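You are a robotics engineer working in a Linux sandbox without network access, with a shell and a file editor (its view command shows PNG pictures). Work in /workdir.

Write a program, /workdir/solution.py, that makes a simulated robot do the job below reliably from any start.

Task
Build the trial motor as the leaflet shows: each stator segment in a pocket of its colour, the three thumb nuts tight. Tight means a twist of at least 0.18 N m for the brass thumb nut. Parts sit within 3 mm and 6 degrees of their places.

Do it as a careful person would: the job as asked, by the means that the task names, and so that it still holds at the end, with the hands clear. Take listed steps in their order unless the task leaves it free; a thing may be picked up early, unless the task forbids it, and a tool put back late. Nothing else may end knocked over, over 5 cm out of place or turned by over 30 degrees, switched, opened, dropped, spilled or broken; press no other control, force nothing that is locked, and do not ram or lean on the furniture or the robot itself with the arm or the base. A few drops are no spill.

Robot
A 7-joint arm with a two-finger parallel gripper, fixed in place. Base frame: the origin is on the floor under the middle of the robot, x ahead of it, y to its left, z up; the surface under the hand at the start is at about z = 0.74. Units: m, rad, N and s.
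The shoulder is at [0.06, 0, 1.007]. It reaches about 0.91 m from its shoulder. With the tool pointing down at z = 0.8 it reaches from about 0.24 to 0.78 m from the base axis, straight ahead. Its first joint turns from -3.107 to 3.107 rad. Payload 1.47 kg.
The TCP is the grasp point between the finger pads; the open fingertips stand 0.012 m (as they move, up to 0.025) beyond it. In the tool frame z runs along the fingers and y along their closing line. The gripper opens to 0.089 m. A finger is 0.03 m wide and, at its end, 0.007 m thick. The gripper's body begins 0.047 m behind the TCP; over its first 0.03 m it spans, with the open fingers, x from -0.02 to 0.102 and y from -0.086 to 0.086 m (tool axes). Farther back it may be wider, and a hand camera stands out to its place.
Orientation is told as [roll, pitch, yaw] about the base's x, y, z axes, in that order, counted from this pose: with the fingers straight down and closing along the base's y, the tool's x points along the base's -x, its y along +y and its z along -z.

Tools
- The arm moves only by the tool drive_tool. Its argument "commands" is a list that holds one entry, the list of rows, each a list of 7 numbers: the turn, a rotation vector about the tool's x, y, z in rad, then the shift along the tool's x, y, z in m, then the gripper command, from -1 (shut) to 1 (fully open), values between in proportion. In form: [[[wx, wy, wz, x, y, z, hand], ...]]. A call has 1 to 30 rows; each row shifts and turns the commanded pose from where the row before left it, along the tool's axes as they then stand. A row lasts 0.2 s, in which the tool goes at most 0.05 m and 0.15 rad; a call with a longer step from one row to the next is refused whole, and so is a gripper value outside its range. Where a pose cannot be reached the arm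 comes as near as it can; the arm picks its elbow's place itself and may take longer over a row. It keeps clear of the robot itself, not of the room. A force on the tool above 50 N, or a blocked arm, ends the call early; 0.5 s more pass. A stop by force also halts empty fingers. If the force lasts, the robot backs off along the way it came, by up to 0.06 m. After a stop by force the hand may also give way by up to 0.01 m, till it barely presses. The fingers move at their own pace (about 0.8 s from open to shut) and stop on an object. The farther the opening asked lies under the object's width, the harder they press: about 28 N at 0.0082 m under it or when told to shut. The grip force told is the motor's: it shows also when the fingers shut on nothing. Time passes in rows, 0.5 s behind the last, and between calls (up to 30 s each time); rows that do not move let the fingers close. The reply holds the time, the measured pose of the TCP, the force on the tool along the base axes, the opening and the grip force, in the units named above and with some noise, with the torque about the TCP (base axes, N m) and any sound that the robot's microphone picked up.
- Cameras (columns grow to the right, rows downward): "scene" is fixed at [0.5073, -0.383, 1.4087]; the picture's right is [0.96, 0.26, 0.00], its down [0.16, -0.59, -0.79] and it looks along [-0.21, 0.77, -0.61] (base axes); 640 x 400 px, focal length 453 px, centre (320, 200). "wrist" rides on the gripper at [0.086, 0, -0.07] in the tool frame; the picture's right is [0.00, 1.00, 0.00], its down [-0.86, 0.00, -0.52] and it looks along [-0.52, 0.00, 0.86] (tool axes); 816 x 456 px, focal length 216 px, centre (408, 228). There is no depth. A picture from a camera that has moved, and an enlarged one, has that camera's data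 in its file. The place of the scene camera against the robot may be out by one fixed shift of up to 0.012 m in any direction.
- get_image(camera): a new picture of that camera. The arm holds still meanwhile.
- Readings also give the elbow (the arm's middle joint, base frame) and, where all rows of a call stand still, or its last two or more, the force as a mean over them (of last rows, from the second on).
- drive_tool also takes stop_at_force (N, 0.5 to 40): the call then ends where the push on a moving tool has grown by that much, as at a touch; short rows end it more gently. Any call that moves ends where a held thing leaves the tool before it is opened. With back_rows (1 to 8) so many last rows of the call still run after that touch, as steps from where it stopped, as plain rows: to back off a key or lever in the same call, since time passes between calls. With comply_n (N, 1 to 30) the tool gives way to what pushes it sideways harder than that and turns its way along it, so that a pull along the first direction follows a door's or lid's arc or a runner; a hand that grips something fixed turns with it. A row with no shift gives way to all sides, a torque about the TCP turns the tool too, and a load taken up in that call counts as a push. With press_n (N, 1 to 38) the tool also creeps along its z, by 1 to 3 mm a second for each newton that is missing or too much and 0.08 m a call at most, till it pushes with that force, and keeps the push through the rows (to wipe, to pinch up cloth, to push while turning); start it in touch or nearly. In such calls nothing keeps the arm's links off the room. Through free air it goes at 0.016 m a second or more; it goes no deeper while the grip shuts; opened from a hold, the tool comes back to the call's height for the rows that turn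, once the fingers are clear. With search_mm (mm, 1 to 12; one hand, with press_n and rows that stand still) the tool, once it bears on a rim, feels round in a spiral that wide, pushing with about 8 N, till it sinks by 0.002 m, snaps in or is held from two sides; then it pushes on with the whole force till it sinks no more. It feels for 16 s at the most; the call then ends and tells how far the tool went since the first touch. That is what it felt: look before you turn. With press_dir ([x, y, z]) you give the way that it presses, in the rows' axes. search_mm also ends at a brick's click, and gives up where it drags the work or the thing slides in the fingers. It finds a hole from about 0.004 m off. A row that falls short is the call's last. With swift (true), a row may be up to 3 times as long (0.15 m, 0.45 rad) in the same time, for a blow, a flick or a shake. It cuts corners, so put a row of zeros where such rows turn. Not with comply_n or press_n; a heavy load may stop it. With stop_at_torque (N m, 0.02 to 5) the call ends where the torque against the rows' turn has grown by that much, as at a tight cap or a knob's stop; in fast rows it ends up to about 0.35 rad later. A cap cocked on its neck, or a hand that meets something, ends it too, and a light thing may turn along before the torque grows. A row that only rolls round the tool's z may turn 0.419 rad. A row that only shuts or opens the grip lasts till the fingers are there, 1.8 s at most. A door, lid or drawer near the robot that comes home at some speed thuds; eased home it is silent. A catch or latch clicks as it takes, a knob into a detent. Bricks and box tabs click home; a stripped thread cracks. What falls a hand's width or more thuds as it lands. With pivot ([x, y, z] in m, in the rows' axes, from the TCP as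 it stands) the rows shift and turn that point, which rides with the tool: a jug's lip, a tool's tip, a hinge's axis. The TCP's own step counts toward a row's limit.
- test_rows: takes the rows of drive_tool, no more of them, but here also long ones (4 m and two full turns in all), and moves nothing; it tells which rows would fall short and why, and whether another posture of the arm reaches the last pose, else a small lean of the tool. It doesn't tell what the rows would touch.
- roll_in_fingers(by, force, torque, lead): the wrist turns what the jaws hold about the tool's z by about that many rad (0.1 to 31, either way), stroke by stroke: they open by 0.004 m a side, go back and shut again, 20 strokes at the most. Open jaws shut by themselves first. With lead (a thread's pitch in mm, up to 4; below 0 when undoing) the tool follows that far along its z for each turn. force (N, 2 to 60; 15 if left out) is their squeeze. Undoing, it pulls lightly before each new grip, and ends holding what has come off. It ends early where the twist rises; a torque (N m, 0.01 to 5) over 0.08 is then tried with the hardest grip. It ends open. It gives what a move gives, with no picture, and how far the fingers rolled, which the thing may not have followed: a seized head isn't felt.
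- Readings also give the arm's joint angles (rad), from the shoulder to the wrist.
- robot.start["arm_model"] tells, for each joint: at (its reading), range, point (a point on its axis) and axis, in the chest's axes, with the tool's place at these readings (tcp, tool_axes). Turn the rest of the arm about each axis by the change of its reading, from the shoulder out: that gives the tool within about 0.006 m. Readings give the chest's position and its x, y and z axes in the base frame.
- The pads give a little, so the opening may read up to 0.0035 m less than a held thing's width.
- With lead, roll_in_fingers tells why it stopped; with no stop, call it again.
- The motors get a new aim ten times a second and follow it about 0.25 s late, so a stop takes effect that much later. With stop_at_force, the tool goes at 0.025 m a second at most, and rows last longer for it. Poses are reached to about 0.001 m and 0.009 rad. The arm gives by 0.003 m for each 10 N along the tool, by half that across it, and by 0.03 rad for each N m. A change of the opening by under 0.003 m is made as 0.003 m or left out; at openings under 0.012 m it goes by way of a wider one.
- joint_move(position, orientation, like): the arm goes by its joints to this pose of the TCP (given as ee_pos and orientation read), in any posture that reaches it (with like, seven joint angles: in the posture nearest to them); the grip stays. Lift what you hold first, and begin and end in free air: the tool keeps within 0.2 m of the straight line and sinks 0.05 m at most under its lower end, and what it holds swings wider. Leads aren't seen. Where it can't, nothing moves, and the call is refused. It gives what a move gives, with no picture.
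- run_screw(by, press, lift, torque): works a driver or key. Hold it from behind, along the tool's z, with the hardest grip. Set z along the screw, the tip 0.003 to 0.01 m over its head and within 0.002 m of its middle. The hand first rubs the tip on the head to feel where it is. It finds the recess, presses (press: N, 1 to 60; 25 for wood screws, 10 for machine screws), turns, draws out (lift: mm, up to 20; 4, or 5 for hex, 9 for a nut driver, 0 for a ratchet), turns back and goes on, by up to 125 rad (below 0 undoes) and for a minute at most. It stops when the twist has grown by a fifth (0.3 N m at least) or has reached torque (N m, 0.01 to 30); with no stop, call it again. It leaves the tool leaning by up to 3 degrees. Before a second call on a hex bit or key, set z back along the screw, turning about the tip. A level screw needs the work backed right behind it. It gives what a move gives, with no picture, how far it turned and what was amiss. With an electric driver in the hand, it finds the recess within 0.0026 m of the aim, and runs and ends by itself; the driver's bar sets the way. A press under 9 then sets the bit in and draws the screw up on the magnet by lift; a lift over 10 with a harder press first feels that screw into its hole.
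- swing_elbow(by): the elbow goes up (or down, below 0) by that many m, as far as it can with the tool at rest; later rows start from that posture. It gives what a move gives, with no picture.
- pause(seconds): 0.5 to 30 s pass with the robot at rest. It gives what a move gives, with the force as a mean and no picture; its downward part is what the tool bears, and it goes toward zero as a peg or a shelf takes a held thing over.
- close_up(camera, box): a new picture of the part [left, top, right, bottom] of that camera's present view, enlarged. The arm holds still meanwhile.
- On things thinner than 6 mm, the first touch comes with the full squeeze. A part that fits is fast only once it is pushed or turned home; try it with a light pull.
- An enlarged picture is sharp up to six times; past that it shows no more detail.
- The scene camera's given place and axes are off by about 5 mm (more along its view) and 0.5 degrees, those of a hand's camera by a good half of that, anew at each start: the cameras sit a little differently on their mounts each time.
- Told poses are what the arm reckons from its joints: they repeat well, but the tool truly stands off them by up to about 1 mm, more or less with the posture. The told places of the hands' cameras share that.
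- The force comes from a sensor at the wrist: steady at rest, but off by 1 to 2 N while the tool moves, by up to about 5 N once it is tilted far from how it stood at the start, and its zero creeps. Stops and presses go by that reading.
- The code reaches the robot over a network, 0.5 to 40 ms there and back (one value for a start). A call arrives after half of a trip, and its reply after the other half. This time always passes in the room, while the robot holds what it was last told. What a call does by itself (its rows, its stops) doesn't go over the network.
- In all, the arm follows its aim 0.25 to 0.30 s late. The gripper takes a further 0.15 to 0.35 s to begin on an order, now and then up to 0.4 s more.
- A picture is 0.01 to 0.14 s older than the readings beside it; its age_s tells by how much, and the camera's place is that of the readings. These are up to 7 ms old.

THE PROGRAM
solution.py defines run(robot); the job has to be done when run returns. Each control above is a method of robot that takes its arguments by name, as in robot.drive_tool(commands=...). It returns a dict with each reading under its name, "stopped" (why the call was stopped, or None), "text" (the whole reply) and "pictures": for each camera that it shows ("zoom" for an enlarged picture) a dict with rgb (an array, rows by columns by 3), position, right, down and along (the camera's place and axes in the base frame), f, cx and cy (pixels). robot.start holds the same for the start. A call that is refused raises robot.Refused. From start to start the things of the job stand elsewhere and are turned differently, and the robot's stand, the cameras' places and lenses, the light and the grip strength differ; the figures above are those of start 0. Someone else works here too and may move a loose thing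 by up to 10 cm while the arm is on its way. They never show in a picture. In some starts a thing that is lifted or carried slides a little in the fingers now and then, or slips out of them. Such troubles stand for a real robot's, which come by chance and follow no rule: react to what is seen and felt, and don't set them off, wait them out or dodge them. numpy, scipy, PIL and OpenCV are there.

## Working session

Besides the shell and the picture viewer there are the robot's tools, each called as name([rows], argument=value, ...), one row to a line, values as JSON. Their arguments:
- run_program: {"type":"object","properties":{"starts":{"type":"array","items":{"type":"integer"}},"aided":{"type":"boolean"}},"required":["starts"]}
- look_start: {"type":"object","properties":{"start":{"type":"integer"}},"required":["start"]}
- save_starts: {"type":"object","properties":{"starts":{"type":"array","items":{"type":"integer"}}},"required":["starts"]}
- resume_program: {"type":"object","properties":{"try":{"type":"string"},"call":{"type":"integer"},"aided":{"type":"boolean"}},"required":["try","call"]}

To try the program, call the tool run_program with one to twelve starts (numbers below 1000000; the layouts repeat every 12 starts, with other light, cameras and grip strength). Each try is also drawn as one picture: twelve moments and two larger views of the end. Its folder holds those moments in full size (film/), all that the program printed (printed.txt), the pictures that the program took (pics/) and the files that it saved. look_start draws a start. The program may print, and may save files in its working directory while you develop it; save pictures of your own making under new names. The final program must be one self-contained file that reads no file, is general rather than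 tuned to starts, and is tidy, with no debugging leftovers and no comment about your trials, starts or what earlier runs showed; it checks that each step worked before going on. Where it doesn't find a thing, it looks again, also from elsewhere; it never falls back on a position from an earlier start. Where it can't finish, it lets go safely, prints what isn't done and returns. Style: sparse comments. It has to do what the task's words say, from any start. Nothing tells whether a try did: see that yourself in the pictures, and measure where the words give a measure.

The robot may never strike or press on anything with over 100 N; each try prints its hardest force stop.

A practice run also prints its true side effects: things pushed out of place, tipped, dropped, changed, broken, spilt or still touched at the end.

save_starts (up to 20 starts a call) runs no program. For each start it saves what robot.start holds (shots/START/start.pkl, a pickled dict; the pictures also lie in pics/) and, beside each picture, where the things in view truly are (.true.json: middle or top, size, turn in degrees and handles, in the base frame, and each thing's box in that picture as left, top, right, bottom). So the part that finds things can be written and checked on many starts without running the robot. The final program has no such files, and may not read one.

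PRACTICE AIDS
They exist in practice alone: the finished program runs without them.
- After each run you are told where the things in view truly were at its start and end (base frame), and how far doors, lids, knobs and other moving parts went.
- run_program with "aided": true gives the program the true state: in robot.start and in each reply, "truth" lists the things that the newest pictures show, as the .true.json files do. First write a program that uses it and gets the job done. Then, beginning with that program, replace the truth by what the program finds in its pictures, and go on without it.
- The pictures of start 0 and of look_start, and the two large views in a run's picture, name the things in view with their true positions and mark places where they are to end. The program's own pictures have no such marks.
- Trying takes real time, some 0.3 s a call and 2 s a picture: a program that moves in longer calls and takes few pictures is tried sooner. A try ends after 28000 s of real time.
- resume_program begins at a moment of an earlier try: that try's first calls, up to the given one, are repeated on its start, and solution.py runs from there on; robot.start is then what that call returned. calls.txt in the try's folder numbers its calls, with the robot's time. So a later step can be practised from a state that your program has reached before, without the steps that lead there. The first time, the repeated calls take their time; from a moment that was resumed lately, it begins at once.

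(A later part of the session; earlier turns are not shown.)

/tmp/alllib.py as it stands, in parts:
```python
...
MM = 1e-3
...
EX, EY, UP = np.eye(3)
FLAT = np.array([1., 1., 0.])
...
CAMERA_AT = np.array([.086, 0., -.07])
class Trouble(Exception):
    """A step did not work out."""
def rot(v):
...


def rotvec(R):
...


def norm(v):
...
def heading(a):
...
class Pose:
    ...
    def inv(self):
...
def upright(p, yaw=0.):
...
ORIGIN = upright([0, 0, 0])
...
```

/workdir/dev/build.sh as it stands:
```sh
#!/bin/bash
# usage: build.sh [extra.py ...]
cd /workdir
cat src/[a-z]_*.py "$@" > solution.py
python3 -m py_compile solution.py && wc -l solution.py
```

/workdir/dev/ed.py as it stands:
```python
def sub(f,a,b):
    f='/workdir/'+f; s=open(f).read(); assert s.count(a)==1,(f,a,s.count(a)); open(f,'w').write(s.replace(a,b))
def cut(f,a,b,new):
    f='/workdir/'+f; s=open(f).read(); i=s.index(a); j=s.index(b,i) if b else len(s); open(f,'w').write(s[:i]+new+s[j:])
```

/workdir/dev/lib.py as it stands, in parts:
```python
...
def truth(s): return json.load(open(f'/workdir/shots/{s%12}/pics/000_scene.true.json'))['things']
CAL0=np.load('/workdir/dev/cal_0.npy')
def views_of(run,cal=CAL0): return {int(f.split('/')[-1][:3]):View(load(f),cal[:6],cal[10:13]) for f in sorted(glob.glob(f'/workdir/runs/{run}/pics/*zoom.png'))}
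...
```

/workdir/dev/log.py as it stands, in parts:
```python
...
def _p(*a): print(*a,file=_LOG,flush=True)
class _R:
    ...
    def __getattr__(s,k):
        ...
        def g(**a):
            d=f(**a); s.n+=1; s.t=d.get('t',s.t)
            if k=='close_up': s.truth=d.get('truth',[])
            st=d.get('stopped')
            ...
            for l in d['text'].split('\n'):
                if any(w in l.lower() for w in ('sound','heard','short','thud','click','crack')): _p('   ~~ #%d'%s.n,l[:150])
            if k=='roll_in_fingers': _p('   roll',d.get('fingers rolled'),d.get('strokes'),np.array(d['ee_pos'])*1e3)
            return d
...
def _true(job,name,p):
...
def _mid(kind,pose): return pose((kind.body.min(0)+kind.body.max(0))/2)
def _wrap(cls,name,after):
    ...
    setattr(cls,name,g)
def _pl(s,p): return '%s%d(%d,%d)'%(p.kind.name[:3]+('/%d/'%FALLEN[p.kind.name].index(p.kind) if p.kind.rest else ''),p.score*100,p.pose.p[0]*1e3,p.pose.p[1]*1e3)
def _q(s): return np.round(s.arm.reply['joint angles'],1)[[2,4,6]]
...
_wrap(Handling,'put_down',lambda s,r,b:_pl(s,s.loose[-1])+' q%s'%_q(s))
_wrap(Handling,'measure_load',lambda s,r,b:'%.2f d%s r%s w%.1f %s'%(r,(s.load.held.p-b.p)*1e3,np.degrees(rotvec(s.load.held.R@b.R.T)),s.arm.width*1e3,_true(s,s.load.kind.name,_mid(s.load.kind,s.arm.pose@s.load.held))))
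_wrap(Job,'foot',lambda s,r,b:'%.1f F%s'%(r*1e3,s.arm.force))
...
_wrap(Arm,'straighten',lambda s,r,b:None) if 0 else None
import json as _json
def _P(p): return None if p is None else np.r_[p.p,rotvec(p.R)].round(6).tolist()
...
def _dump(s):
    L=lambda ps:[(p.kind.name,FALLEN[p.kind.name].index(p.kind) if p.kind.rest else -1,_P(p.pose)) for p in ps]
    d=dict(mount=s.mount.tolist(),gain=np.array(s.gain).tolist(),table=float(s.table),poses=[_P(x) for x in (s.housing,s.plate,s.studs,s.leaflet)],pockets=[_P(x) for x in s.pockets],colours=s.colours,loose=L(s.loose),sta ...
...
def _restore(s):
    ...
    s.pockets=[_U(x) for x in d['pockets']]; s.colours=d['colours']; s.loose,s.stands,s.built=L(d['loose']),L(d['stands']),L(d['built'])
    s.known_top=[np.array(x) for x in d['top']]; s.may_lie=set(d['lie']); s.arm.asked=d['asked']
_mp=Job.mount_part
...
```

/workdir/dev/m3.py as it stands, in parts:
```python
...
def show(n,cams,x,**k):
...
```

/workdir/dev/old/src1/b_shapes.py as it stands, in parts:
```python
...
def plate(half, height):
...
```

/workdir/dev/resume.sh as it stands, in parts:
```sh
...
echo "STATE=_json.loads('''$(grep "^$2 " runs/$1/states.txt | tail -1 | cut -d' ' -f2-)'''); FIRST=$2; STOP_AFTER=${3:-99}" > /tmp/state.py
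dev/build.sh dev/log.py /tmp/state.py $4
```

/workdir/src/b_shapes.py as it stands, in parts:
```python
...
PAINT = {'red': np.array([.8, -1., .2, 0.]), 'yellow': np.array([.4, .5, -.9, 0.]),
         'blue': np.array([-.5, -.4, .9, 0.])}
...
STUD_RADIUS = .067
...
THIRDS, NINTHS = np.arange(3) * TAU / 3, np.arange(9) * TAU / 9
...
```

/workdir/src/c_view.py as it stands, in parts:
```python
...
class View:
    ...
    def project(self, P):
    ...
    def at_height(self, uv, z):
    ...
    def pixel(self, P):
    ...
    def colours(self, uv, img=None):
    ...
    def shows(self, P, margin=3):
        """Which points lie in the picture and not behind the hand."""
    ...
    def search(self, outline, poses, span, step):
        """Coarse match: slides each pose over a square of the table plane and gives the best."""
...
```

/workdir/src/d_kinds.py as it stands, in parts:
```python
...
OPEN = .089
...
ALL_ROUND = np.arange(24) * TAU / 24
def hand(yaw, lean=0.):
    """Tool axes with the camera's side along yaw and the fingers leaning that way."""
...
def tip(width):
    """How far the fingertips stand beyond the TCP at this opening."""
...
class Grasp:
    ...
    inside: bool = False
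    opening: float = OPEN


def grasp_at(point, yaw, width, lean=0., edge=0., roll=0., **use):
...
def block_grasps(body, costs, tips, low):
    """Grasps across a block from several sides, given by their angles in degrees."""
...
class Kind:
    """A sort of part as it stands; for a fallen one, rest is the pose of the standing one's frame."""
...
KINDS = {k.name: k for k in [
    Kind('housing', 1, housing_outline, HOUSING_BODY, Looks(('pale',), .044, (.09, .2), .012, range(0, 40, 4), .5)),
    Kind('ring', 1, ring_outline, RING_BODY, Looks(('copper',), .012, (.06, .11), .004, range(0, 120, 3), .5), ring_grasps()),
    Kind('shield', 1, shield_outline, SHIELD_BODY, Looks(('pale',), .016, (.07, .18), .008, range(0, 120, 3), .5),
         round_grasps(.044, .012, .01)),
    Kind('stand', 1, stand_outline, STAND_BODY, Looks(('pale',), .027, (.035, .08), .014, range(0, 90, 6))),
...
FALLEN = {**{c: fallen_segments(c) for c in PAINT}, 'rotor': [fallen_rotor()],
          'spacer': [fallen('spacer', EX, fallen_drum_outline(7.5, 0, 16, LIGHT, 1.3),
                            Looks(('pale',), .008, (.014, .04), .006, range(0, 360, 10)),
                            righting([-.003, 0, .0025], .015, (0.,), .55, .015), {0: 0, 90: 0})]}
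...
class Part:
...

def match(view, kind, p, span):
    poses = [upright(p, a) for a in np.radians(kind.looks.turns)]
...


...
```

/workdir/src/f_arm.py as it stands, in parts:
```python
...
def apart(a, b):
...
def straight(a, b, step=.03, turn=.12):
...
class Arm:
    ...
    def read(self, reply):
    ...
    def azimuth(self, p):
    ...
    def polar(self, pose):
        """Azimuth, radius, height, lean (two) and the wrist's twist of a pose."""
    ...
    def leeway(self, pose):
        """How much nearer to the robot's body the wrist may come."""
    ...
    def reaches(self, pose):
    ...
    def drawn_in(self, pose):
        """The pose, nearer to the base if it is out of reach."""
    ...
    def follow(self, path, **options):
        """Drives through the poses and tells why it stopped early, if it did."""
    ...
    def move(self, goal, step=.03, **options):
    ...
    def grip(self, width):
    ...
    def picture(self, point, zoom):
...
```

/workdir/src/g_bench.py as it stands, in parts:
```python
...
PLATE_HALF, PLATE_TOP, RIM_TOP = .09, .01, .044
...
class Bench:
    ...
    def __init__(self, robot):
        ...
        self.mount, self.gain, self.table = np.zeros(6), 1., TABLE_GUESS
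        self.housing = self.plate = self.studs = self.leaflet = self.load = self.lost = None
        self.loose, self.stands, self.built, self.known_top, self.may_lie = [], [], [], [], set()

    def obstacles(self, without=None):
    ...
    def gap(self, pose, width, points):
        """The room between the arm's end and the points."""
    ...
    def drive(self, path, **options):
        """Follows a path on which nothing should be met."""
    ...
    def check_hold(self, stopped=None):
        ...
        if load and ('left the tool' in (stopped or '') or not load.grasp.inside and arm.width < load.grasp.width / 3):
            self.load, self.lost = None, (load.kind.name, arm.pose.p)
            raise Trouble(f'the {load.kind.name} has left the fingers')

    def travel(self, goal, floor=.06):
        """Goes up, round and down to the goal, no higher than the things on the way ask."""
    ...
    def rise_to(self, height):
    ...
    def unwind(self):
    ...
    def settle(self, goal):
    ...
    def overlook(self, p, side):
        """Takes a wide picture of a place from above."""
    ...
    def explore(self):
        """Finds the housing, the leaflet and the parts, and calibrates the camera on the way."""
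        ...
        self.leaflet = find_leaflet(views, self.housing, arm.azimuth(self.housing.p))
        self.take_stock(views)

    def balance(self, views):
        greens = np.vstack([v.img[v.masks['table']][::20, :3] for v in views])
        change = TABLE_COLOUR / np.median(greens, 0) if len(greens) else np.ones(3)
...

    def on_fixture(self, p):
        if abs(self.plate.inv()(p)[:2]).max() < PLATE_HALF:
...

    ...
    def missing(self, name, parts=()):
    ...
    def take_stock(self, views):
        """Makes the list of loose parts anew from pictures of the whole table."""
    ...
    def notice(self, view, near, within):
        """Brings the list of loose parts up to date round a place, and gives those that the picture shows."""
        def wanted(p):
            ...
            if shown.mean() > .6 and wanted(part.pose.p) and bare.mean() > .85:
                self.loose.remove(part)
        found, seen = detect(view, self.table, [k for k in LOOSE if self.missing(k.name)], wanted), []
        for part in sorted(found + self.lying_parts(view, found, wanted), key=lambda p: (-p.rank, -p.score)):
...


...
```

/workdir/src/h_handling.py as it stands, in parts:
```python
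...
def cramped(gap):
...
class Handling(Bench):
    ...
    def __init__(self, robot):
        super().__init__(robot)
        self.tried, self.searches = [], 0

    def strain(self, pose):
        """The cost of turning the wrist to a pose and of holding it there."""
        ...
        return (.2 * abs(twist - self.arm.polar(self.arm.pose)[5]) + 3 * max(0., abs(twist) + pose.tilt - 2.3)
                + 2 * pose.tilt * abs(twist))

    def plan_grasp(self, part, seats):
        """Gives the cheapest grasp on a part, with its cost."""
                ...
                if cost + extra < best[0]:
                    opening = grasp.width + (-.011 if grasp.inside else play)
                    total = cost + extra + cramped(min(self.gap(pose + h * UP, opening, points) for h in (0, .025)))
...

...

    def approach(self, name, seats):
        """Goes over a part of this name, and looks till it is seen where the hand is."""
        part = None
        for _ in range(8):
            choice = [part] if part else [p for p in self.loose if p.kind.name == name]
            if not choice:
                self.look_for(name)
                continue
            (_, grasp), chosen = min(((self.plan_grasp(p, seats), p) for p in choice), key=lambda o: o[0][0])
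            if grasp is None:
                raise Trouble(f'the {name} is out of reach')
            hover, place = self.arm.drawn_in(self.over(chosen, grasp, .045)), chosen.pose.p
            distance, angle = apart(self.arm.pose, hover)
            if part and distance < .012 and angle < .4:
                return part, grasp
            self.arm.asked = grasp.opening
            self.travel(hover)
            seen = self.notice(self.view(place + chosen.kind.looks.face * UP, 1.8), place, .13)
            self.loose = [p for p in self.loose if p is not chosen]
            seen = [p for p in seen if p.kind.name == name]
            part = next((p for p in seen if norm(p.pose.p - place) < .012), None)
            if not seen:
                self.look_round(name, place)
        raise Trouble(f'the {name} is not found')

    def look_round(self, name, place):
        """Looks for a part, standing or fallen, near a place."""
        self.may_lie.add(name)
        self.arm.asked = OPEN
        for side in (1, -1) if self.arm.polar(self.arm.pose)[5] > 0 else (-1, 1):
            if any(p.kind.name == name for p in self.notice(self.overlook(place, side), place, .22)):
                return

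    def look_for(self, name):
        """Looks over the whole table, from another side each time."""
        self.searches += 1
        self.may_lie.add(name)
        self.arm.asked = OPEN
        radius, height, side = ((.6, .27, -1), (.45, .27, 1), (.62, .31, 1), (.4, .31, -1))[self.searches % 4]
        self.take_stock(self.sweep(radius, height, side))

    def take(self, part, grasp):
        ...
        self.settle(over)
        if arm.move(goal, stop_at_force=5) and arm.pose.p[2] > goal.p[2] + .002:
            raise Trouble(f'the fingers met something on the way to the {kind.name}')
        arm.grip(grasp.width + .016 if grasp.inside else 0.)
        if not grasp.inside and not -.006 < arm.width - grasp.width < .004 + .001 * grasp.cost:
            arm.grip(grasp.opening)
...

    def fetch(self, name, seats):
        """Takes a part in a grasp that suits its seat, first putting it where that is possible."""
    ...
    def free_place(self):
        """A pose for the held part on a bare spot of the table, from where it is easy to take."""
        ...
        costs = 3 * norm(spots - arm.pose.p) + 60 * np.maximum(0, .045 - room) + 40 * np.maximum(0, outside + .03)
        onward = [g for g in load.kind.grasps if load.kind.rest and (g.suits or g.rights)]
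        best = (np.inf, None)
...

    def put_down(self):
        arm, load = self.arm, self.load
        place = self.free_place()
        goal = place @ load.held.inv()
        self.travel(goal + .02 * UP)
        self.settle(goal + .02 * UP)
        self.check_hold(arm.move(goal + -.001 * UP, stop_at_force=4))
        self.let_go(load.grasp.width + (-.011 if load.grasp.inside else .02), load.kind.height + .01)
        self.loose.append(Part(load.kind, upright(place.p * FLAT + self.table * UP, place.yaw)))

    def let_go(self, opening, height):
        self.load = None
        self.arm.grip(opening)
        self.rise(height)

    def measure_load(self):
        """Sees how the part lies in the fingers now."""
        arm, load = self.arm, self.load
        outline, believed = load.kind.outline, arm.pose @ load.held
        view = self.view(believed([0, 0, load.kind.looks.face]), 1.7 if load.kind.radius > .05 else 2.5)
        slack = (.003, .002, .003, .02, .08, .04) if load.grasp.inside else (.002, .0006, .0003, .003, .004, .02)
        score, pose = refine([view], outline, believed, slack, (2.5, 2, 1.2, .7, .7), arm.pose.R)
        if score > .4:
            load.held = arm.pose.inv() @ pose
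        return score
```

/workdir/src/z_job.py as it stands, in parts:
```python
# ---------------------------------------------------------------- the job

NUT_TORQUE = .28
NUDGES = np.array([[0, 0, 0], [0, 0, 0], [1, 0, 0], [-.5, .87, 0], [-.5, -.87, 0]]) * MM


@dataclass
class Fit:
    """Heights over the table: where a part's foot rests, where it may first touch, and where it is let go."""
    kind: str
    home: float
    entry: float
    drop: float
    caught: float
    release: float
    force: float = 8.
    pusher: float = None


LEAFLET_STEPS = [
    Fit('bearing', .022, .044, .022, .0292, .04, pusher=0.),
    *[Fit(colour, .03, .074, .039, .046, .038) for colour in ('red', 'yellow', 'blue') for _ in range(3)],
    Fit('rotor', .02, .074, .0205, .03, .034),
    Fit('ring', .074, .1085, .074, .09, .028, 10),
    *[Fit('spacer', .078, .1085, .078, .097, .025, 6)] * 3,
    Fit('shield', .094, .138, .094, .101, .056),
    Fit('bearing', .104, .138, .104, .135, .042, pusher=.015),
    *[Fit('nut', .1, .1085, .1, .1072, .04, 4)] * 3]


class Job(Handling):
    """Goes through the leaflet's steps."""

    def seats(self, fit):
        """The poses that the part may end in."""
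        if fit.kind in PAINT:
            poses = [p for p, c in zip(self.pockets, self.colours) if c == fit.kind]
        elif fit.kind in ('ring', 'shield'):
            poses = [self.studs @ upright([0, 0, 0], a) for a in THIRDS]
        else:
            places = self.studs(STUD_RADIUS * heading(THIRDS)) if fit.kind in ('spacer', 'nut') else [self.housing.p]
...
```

```bash
cd /workdir && python3 - <<'E'
import sys; sys.path.insert(0,'/workdir/dev')
from ed import *
# ---- pictures: novelty and depth
s=open('src/c_view.py').read()
s=s.rstrip('\n')+'''


def novelty(before, now, z, wanted):
    """The pixels of the largest thing that has appeared between two pictures from one place."""
    pixels = np.stack(np.meshgrid(*map(np.arange, now.size)), -1)
    P = now.at_height(pixels, z)
    old, new = (cv2.GaussianBlur(img[..., :3], (0, 0), 1.2) for img in (before.colours(before.project(P)), now.img))
    small, large = np.ones((3, 3), np.uint8), np.ones((9, 9), np.uint8)
    change = np.maximum(new - cv2.dilate(old, small, iterations=2), cv2.erode(old, small, iterations=2) - new).max(-1)
    mask = (change > 18) & ~now.masks['table'] & wanted(P) & now.shows(P) & before.shows(P)
    mask = cv2.morphologyEx(mask.astype(np.uint8), cv2.MORPH_OPEN, small)
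    labels = cv2.connectedComponents(cv2.dilate(mask, large, iterations=2))[1] * mask
    return pixels[labels == 1 + np.bincount(labels.ravel(), minlength=2)[1:].argmax()]


def level_of(pixels, view, other, levels):
    """The height at which a patch of one picture looks most like the other picture."""
    seen = view.colours(pixels)
    return min(levels, key=lambda z: np.minimum(norm(other.colours(other.project(view.at_height(pixels, z))) - seen), 60).mean())


'''
open('src/c_view.py','w').write(s)
# ---- kinds
sub('src/d_kinds.py','''    opening: float = OPEN
''','''    opening: float = OPEN
    doubt: float = 0.
''')
sub('src/d_kinds.py','''def match(view, kind, p, span):''','''def stray_part(name, top):
    """A part of unknown attitude, as a block under these points of its top."""
    depth = min(KINDS[name].height, .03)
    pose = upright(top.mean(0) - depth * UP)
    rim = pose.inv()(top[ConvexHull(top[:, :2]).vertices])
    body = np.vstack([rim - h * UP for h in (0, depth / 2, depth)])
    widths = {a: np.ptp(rim @ heading(np.radians(a + 90))) for a in range(0, 180, 10)}
    grasps = [replace(g, doubt=.012) for sink, cost in ((.6, 0), (.4, 2), (.2, 5))
              for g in block_grasps(body, {a: cost + 150 * w for a, w in widths.items() if w < .07}, (1 - sink) * depth, (.9 - sink) * depth)]
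    return Part(Kind(name, 1, None, body, replace(KINDS[name].looks, face=depth), grasps, ORIGIN), pose)


def match(view, kind, p, span):''')
# ---- bench
sub('src/g_bench.py','self.load = self.lost = None','self.load = self.lost = self.before = None')
sub('src/g_bench.py','self.load, self.lost = None, (load.kind.name, arm.pose.p)','self.load, self.lost = None, arm.pose.p')
sub('src/g_bench.py','''    def on_fixture(self, p):''','''    def fixture_view(self, pose):
        self.arm.asked = OPEN
        self.travel(pose)
        self.settle(pose)
        return self.view(self.housing.p + .03 * UP, 1.6)

    def remember_fixture(self):
        """Keeps a picture of the motor from above, against which a part that falls on it will show."""
        R = hand(self.arm.azimuth(self.housing.p) - np.copysign(1.2, self.arm.polar(self.arm.pose)[5]), .2)
        pose = Pose(self.housing.p + .3 * UP - R @ CAMERA_AT, R)
        self.before = (pose, self.fixture_view(pose))

    def find_stray(self, name):
        pose, before = self.before
        now = self.fixture_view(pose)
        pixels = novelty(before, now, self.table + .04, lambda P: abs(self.plate.inv()(P)[..., :2]).max(-1) < PLATE_HALF + .025)
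        if len(pixels) * now.pixel(self.housing.p) ** 2 < (.009) ** 2:
            return None
        other = self.fixture_view(pose + .06 * pose.R[:, 1])
        z = level_of(pixels[::1 + len(pixels) // 600], now, other, self.table + np.arange(.01, .15, .002))
        return stray_part(name, now.at_height(pixels, z))

    def on_fixture(self, p):''')
sub('src/g_bench.py','''        self.take_stock(views)

    def balance''','''        self.take_stock(views)
        self.remember_fixture()

    def balance''')
# ---- handling
sub('src/h_handling.py','self.tried, self.searches = [], 0','self.tried, self.bad_spots, self.searches = [], [], 0')
sub('src/h_handling.py','''                + 2 * pose.tilt * abs(twist))''','''                + 2 * pose.tilt * abs(twist) + 30 * max(0., .05 - self.arm.leeway(pose)))''')
cut('src/h_handling.py','    def approach(self','    def look_for(self','''    def approach(self, name, seats):
        """Goes over a part of this name, and looks till it is seen where the hand is."""
        part = None
        for _ in range(8):
            self.unwind()
            choice = [part] if part else [p for p in self.loose if p.kind.name == name]
            if not choice:
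                self.look_for(name)
                continue
            (_, grasp), chosen = min(((self.plan_grasp(p, seats), p) for p in choice), key=lambda o: o[0][0])
            if grasp is None:
                self.loose, part = [p for p in self.loose if p not in choice], None
                continue
            hover, place = self.arm.drawn_in(self.over(chosen, grasp, .045)), chosen.pose.p
            distance, angle = apart(self.arm.pose, hover)
            if part and distance < .012 and angle < .4:
                return part, grasp
            self.arm.asked = grasp.opening
            self.travel(hover)
            seen = self.notice(self.view(place + chosen.kind.looks.face * UP, 1.8), place, .13)
            self.loose = [p for p in self.loose if p is not chosen]
            seen = [p for p in seen if p.kind.name == name]
            part = next((p for p in seen if norm(p.pose.p - place) < .012), None)
            if not seen:
                self.look_round(name, place)
        raise Trouble(f'the {name} is not found in reach')

    def look_round(self, name, place):
        """Looks for a part, standing or fallen, near a place and then on the motor, and takes it off that."""
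        self.may_lie.add(name)
        self.arm.asked = OPEN
        for side in (1, -1) if self.arm.polar(self.arm.pose)[5] > 0 else (-1, 1):
            self.notice(self.overlook(place, side), place, .3)
            if self.missing(name, self.loose) < 1:
                return
        stray = self.find_stray(name)
        grasp = stray and self.plan_grasp(stray, [])[1]
        if grasp:
            self.lost, self.arm.asked = place, grasp.opening
            self.travel(self.over(stray, grasp, .03))
            self.take(stray, grasp)
            self.lost = None
            self.put_down()

''')
sub('src/h_handling.py','arm.pose.p[2] > goal.p[2] + .002:','arm.pose.p[2] > goal.p[2] + .002 + grasp.doubt:')
sub('src/h_handling.py','not -.006 < arm.width - grasp.width < .004 + .001 * grasp.cost:','not max(.005, grasp.width - .006 - 2 * grasp.doubt) < arm.width < grasp.width + .004 + .001 * grasp.cost:')
sub('src/h_handling.py','''        self.loose.remove(part)
        self.tried.pop()''','''        self.loose = [p for p in self.loose if p is not part]
        self.tried.pop()''')
sub('src/h_handling.py','opening = grasp.width + (-.011 if grasp.inside else play)','opening = min(OPEN, grasp.width + grasp.doubt / 2 + (-.011 if grasp.inside else play))')
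sub('src/h_handling.py','''        onward = [g''','''        costs += sum(10 * (norm(spots - spot) < .07) for spot in self.bad_spots)
        onward = [g''')
cut('src/h_handling.py','    def put_down(self):','    def let_go(','''    def put_down(self):
        arm, load = self.arm, self.load
        place = self.free_place()
        goal, spot = place @ load.held.inv(), place.p * FLAT + self.table * UP
        self.bad_spots.append(spot)
        self.travel(goal + (.02 + load.grasp.doubt) * UP)
        self.settle(goal + (.02 + load.grasp.doubt) * UP)
        touched = arm.move(goal + -(.012 + load.grasp.doubt) * UP, stop_at_force=4)
        self.check_hold(touched)
        if not touched:
            raise Trouble('the table is not felt')
        self.bad_spots.pop()
        self.loose.append(Part(load.kind, upright(spot, place.yaw)))
        self.let_go(load.grasp.width + (-.011 if load.grasp.inside else .02), load.kind.height + .01)

''')
cut('src/h_handling.py','    def measure_load(self):',None,'''    def measure_load(self):
        """Sees how the part lies in the fingers now, and tells whether it has slid there."""
        arm, load = self.arm, self.load
        outline, believed = load.kind.outline, arm.pose @ load.held
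        view = self.view(believed([0, 0, load.kind.looks.face]), 1.7 if load.kind.radius > .05 else 2.5)
        slack = (.003, .002, .003, .02, .08, .04) if load.grasp.inside else (.002, .0006, .0003, .003, .004, .02)
        score, pose = refine([view], outline, believed, slack, (2.5, 2, 1.2, .7, .7), arm.pose.R)
        slid = False
        if score < .75:
            pads = Pose(np.array([0, 0, tip(arm.width) - .004]), np.eye(3))
            poses = [arm.pose @ pads @ Pose(z * UP, rot(a * EY)) @ pads.inv() @ load.held
                     for z in np.arange(-.003, .01, .003) for a in np.arange(-.3, .31, .1)]
            rough = view.search(outline, poses, .006, .0015)[1]
            loose = refine([view], outline, rough, (.003, .002, .003, .02, .08, .04), (2, 1.2, .7, .7), arm.pose.R)
            if loose[0] > max(score + .15, .55):
                (score, pose), slid = loose, True
        if score > .4:
            load.held = arm.pose.inv() @ pose
        return slid


''')
open('src/z_job.py','w').write('''# ---------------------------------------------------------------- the job

NUT_TORQUE = .28
NUDGES = np.array([[0, 0, 0], [0, 0, 0], [1, 0, 0], [-.5, .87, 0], [-.5, -.87, 0]]) * MM


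@dataclass
class Fit:
    """How a part goes in. The heights are those of its foot over the table."""
    kind: str
    home: float         # where it rests
    entry: float        # where it may first touch
    caught: float       # below this it has found its seat
    release: float      # the opening that lets it go
    pusher: float       # the opening for pressing on it
    top: float          # the face that is pressed on, over its foot
    drop: float = 0.    # how far it slides home by itself
    force: float = 8.
    press_fit: bool = False


LEAFLET_STEPS = [
    Fit('bearing', .022, .044, .0292, .04, 0., .016, press_fit=True),
    *[Fit(colour, .03, .074, .046, .038, 0., .044, drop=.009) for colour in ('red', 'yellow', 'blue') for _ in range(3)],
    Fit('rotor', .02, .074, .03, .034, 0., .118, drop=.0005),
    Fit('ring', .074, .1085, .09, .028, .07, .011, force=10.),
    *[Fit('spacer', .078, .1085, .097, .025, .01, .016, force=6.)] * 3,
    Fit('shield', .094, .138, .101, .056, .033, .018),
    Fit('bearing', .104, .138, .135, .042, .015, .016, press_fit=True),
    *[Fit('nut', .1, .1085, .1072, .04, .04, .016, force=4.)] * 3]


class Job(Handling):
    """Goes through the leaflet's steps."""

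    def __init__(self, robot):
        super().__init__(robot)
        self.seat, self.regrasps, self.finished = None, 0, False

    def seats(self, fit):
        """The poses that the part may end in."""
        if fit.kind in PAINT:
            poses = [p for p, c in zip(self.pockets, self.colours) if c == fit.kind]
        elif fit.kind in ('ring', 'shield'):
            poses = [self.studs @ upright([0, 0, 0], a) for a in THIRDS]
        else:
            places = self.studs(STUD_RADIUS * heading(THIRDS)) if fit.kind in ('spacer', 'nut') else [self.housing.p]
            poses = [upright(p, a) for p in places for a in ALL_ROUND]
        poses = [pose + fit.home * UP for pose in poses]
        return [pose for pose in poses if all(p.kind.name != fit.kind or norm(pose.p - p.pose.p) > .01 for p in self.built)]

    def choose_seat(self, fit):
        on_part, points = self.load.held.inv(), self.obstacles()
        options = [(self.strain(s @ on_part) + cramped(self.gap(s @ on_part + fit.drop * UP, fit.release, points)), s)
                   for s in self.seats(fit) if self.arm.reaches(s @ on_part)]
        if not options:
            raise Trouble(f'the {fit.kind} is held the wrong way for its seat')
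        return min(options, key=lambda o: o[0])[1]

    def foot(self):
        return (self.arm.pose @ self.load.held).p[2] - self.table

    def insert(self, fit, seat):
        """Lowers the held part into its seat till it is caught there."""
        arm, load = self.arm, self.load
        rise = (fit.entry - fit.home + .008) * UP
        self.travel(seat @ load.held.inv() + rise + .008 * UP)
        for nudge in NUDGES:
            if self.measure_load() and self.regrasps < 2:
                self.regrasps += 1
                raise Trouble(f'the {fit.kind} has slid in the fingers')
            goal = seat @ load.held.inv() + nudge
            self.settle(goal + rise)
            self.check_hold(arm.move(goal + fit.drop * UP, stop_at_force=fit.force))
            if self.foot() < fit.caught:
                return
            self.drive(straight(arm.aim, goal + rise + .008 * UP, .015) + [goal + rise + .008 * UP])
        raise Trouble(f'the {fit.kind} does not go into its seat')

    def leave(self, fit, seat):
        """Takes the caught part as far as the hold on it allows, and lets go."""
        goal, self.load = seat @ self.load.held.inv(), None
        if fit.press_fit:
            self.push(goal.p + .0005 * UP, 30)
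        elif fit.kind == 'nut':
            self.turn(seat)
        self.let_go(fit.release, .07)

    def push(self, goal, limit):
        """Pushes straight down till the TCP is at the goal or the force at its limit, and eases off."""
        arm = self.arm
        R, out = arm.pose.R, heading(arm.azimuth(goal))
        for _ in range(30):
            step = min(.006, (limit - arm.force[2]) / 1700, arm.pose.p[2] - goal[2] + .001)
            if arm.pose.p[2] < goal[2] or arm.force[2] > limit - 1.2:
                break
            side = (.5 * (goal - arm.pose.p) + arm.force / 4000) * FLAT - .15 * step * out
            if arm.move(arm.aim + (side - step * UP)):
                break
        arm.follow(straight(arm.aim, Pose(goal * FLAT + arm.pose.p[2] * UP, R), .01))

    def come_over(self, fit, seat, tips):
        """Goes over a seated part, and gives the pose in which the fingertips are that high over its foot."""
        arm, points = self.arm, np.vstack([self.obstacles(), seat(KINDS[fit.kind].body)])
        poses = [Pose(seat.p + (tips + tip(fit.pusher)) * UP, hand(a)) for a in seat.yaw + ALL_ROUND]
        goal = min(filter(arm.reaches, poses), key=lambda p: self.strain(p) + cramped(self.gap(p + .003 * UP, fit.pusher, points)))
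        over = goal + (fit.entry - fit.home + fit.top - tips + .005) * UP
        arm.grip(fit.pusher)
        self.travel(over)
        self.settle(over)
        return goal

    def press(self, fit, seat):
        """Presses on the part with the fingertips, and feels how high it then stands."""
        arm = self.arm
        level = self.come_over(fit, seat, fit.top)
        down = level + -.004 * UP
        if arm.move(down, stop_at_force=4):
            self.push(down.p, 44 if fit.press_fit else 14)
            self.rise(.005)
            arm.move(down, stop_at_force=3)
        proud = arm.pose.p[2] - level.p[2]
        self.rise(.06)
        return proud

    def turn(self, seat):
        """Turns the nut between the fingers till it is tight, and tells how far they rolled."""
        arm, rolled = self.arm, 0.
        for _ in range(6):
            reply = self.robot.roll_in_fingers(by=13., force=15., torque=NUT_TORQUE, lead=1.)
            stopped = arm.read(reply) or ''
            arm.aim, arm.asked = arm.pose, arm.width
            rolled += reply['fingers rolled']
            if 'twist' in stopped:
                return rolled
            if 'nothing' in stopped:
                break
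            self.settle(Pose(seat.p + (.0075 + tip(.026)) * UP, hand(arm.pose.yaw)))
        raise Trouble('the nut does not get tight')

    def tighten(self, fit, seat):
        """Takes a nut that is on its stud, and turns it tight."""
        goal = self.come_over(fit, seat, .006)
        if self.arm.move(goal, stop_at_force=5):
            raise Trouble('the fingers do not get round the nut')
        rolled = self.turn(seat)
        self.let_go(fit.release, .07)
        return rolled

    def inspect(self, fit, seat):
        """How high the picture shows the part over its seat; None if it does not show it there."""
        kind, arm = KINDS[fit.kind], self.arm
        if norm((arm.pose.p - seat.p)[:2]) > .02 or arm.pose.tilt > .2:
            self.travel(Pose(seat.p + (kind.height + .09) * UP, hand(arm.azimuth(seat.p))))
        view = self.view(seat([0, 0, kind.looks.face]), 1.7 if kind.radius > .05 else 2.5)
        score, pose = max((refine([view], kind.outline, seat + h * UP, (.0004, .0004, .003, .004, .004, .02))
                           for h in np.arange(0, fit.entry - fit.home + .004, .004)), key=lambda f: f[0])
        return pose.p[2] - seat.p[2] if score > .5 else None

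    def secure(self, fit, seat):
        """Makes sure that the part sits right down in its seat."""
        for _ in range(4):
            proud = None if fit.press_fit else self.inspect(fit, seat)
            if proud is not None and abs(proud) < .002:
                return
            if fit.kind == 'nut':
                if self.tighten(fit, seat) < 2 and proud is None:
                    return
                continue
            proud = self.press(fit, seat)
            if abs(proud) < .0015:
                return
            if proud < 0:
                break
        self.seat, self.lost = None, seat.p
        raise Trouble(f'the {fit.kind} does not sit right')

    def recover(self, fit):
        """Empties the hand after a step has gone wrong, and finds out where the part is."""
        if self.load:
            self.put_down()
            self.seat = None
        self.rise_to(.19)
        self.unwind()
        if self.lost is not None:
            if not self.seat or norm((self.lost - self.seat.p)[:2]) > .05 or self.inspect(fit, self.seat) is None:
                self.seat = None
                self.look_round(fit.kind, self.lost)
            self.lost = None

    def mount_part(self, fit):
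        if not self.seat:
            self.fetch(fit.kind, self.seats(fit))
            self.seat = self.choose_seat(fit)
            self.insert(fit, self.seat)
            self.leave(fit, self.seat)
        self.secure(fit, self.seat)
        self.remember_fixture()
        self.built.append(Part(KINDS[fit.kind], self.seat))
        self.seat, self.regrasps = None, 0

    def check_nuts(self, fit):
        """Goes round the nuts again till none of them turns."""
        for _ in range(3):
            if max(self.tighten(fit, p.pose) for p in self.built if p.kind.name == 'nut') < 2:
                return
        raise Trouble('the nuts do not stay tight')

    def persist(self, step, fit):
        for attempt in range(10):
            try:
                if attempt:
                    self.recover(fit)
                return step(fit)
            except (Trouble, self.robot.Refused) as trouble:
                print(f'Trying again, as {trouble}.')
        raise Trouble(f'the step with the {fit.kind} keeps failing')

    def build(self):
        self.explore()
        for fit in LEAFLET_STEPS[len(self.built):]:
            self.persist(self.mount_part, fit)
        self.persist(self.check_nuts, LEAFLET_STEPS[-1])
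        self.finished = True

    def withdraw(self):
        """Leaves the hand empty and clear of everything."""
        for _ in range(4):
            try:
                if self.load:
                    self.put_down()
                return self.rise_to(.25)
            except (Trouble, self.robot.Refused) as trouble:
                print(f'The hand is not clear yet, as {trouble}.')


def run(robot):
    job = Job(robot)
    try:
        job.build()
        print('The motor is built, and its nuts are tight.')
    except (Trouble, robot.Refused) as trouble:
        left = [fit.kind for fit in LEAFLET_STEPS[len(job.built):]] + ['the last check of the nuts']
        print(f'Stopped, as {trouble}. Not done: {", ".join(left)}.')
    job.withdraw()
''')
sub('src/z_job.py','self.seat, self.regrasps, self.finished = None, 0, False','self.seat, self.regrasps = None, 0')
sub('src/z_job.py','        self.finished = True\n','')
# dev log
cut('dev/log.py',"_wrap(Handling,'measure_load'","import json as _json","""_SC=[]
_refine=refine
def refine(*a,**k):
    r=_refine(*a,**k); _SC.append(r[0]); return r
def _sc(n=2):
    r=' '.join('%.2f'%x for x in _SC[-n:]); return r
def _clr(cls,name):
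    f=getattr(cls,name)
    def g(*a): _SC.clear(); return f(*a)
    setattr(cls,name,g)
_clr(Handling,'measure_load'); _clr(Job,'inspect')
_wrap(Handling,'measure_load',lambda s,r,b:'%s %s d%s r%s w%.1f %s'%('SLID' if r else '',_sc(),(s.load.held.p-b.p)*1e3,np.degrees(rotvec(s.load.held.R@b.R.T)),s.arm.width*1e3,_true(s,s.load.kind.name,_mid(s.load.kind,s.arm.pose@s.load.held))))
_wrap(Job,'foot',lambda s,r,b:'%.1f F%s'%(r*1e3,s.arm.force))
_wrap(Job,'push',lambda s,r,b,g,l:'left %.1f w%.1f'%((s.arm.pose.p[2]-g[2])*1e3,s.arm.width*1e3))
_wrap(Job,'press',lambda s,r,b,*a:'proud %.1f'%(r*1e3))
_wrap(Job,'turn',lambda s,r,b,*a:'%.1f'%r)
_wrap(Job,'inspect',lambda s,r,b,f,seat:'%s %.2f high %s %s'%(f.kind,max(_SC),r and '%.1f'%(r*1e3),_true(s,f.kind,_mid(KINDS[f.kind],seat))))
_wrap(Bench,'find_stray',lambda s,r,b,n:'none' if r is None else '%s size %s %s'%(r.pose.p*1e3,np.ptp(r.kind.body,axis=0)*1e3,_true(s,n,_mid(r.kind,r.pose))))
""")
sub('dev/log.py',"'/%d/'%FALLEN[p.kind.name].index(p.kind) if p.kind.rest else ''","'/%d/'%_ix(p) if p.kind.rest else ''")
sub('dev/log.py',"def _pl(s,p)","def _ix(p): return FALLEN[p.kind.name].index(p.kind) if p.kind in FALLEN.get(p.kind.name,()) else -1\ndef _pl(s,p)")
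sub('dev/log.py',"FALLEN[p.kind.name].index(p.kind) if p.kind.rest else -1,_P","_ix(p),_P")
sub('dev/log.py',"s.arm.asked=d['asked']","s.arm.asked=d['asked']; s.remember_fixture()")
sub('dev/log.py',"            if k=='roll_in_fingers'","            if k=='joint_move': _p('   joint_move #%d'%s.n,np.round(d['joint angles'],1))\n            if k=='roll_in_fingers'")
E
dev/build.sh dev/log.py && cd dev && python3 -c "
from lib import *
print(len(KINDS))
pts=np.c_[np.random.rand(300,2)*[.04,.03],np.full(300,.8)]
p=stray_part('red',pts); print(len(p.kind.grasps),p.pose.p,p.kind.radius)
"
```

```text
1852 solution.py
11
648 [0.02 0.01 0.77] 0.0240763101809523
```

```bash
cd /workdir && python3 - <<'E'
import sys; sys.path.insert(0,'/workdir/dev')
from ed import *
sub('src/z_job.py','''            if 'twist' in stopped:
                return rolled
            if 'nothing' in stopped:
                break
''','''            if arm.width < .02:
                self.lost = seat.p
                raise Trouble('the nut is not between the fingers')
            if 'twist' in stopped:
                return rolled
''')
E
dev/build.sh dev/log.py
```

```text
1853 solution.py
```

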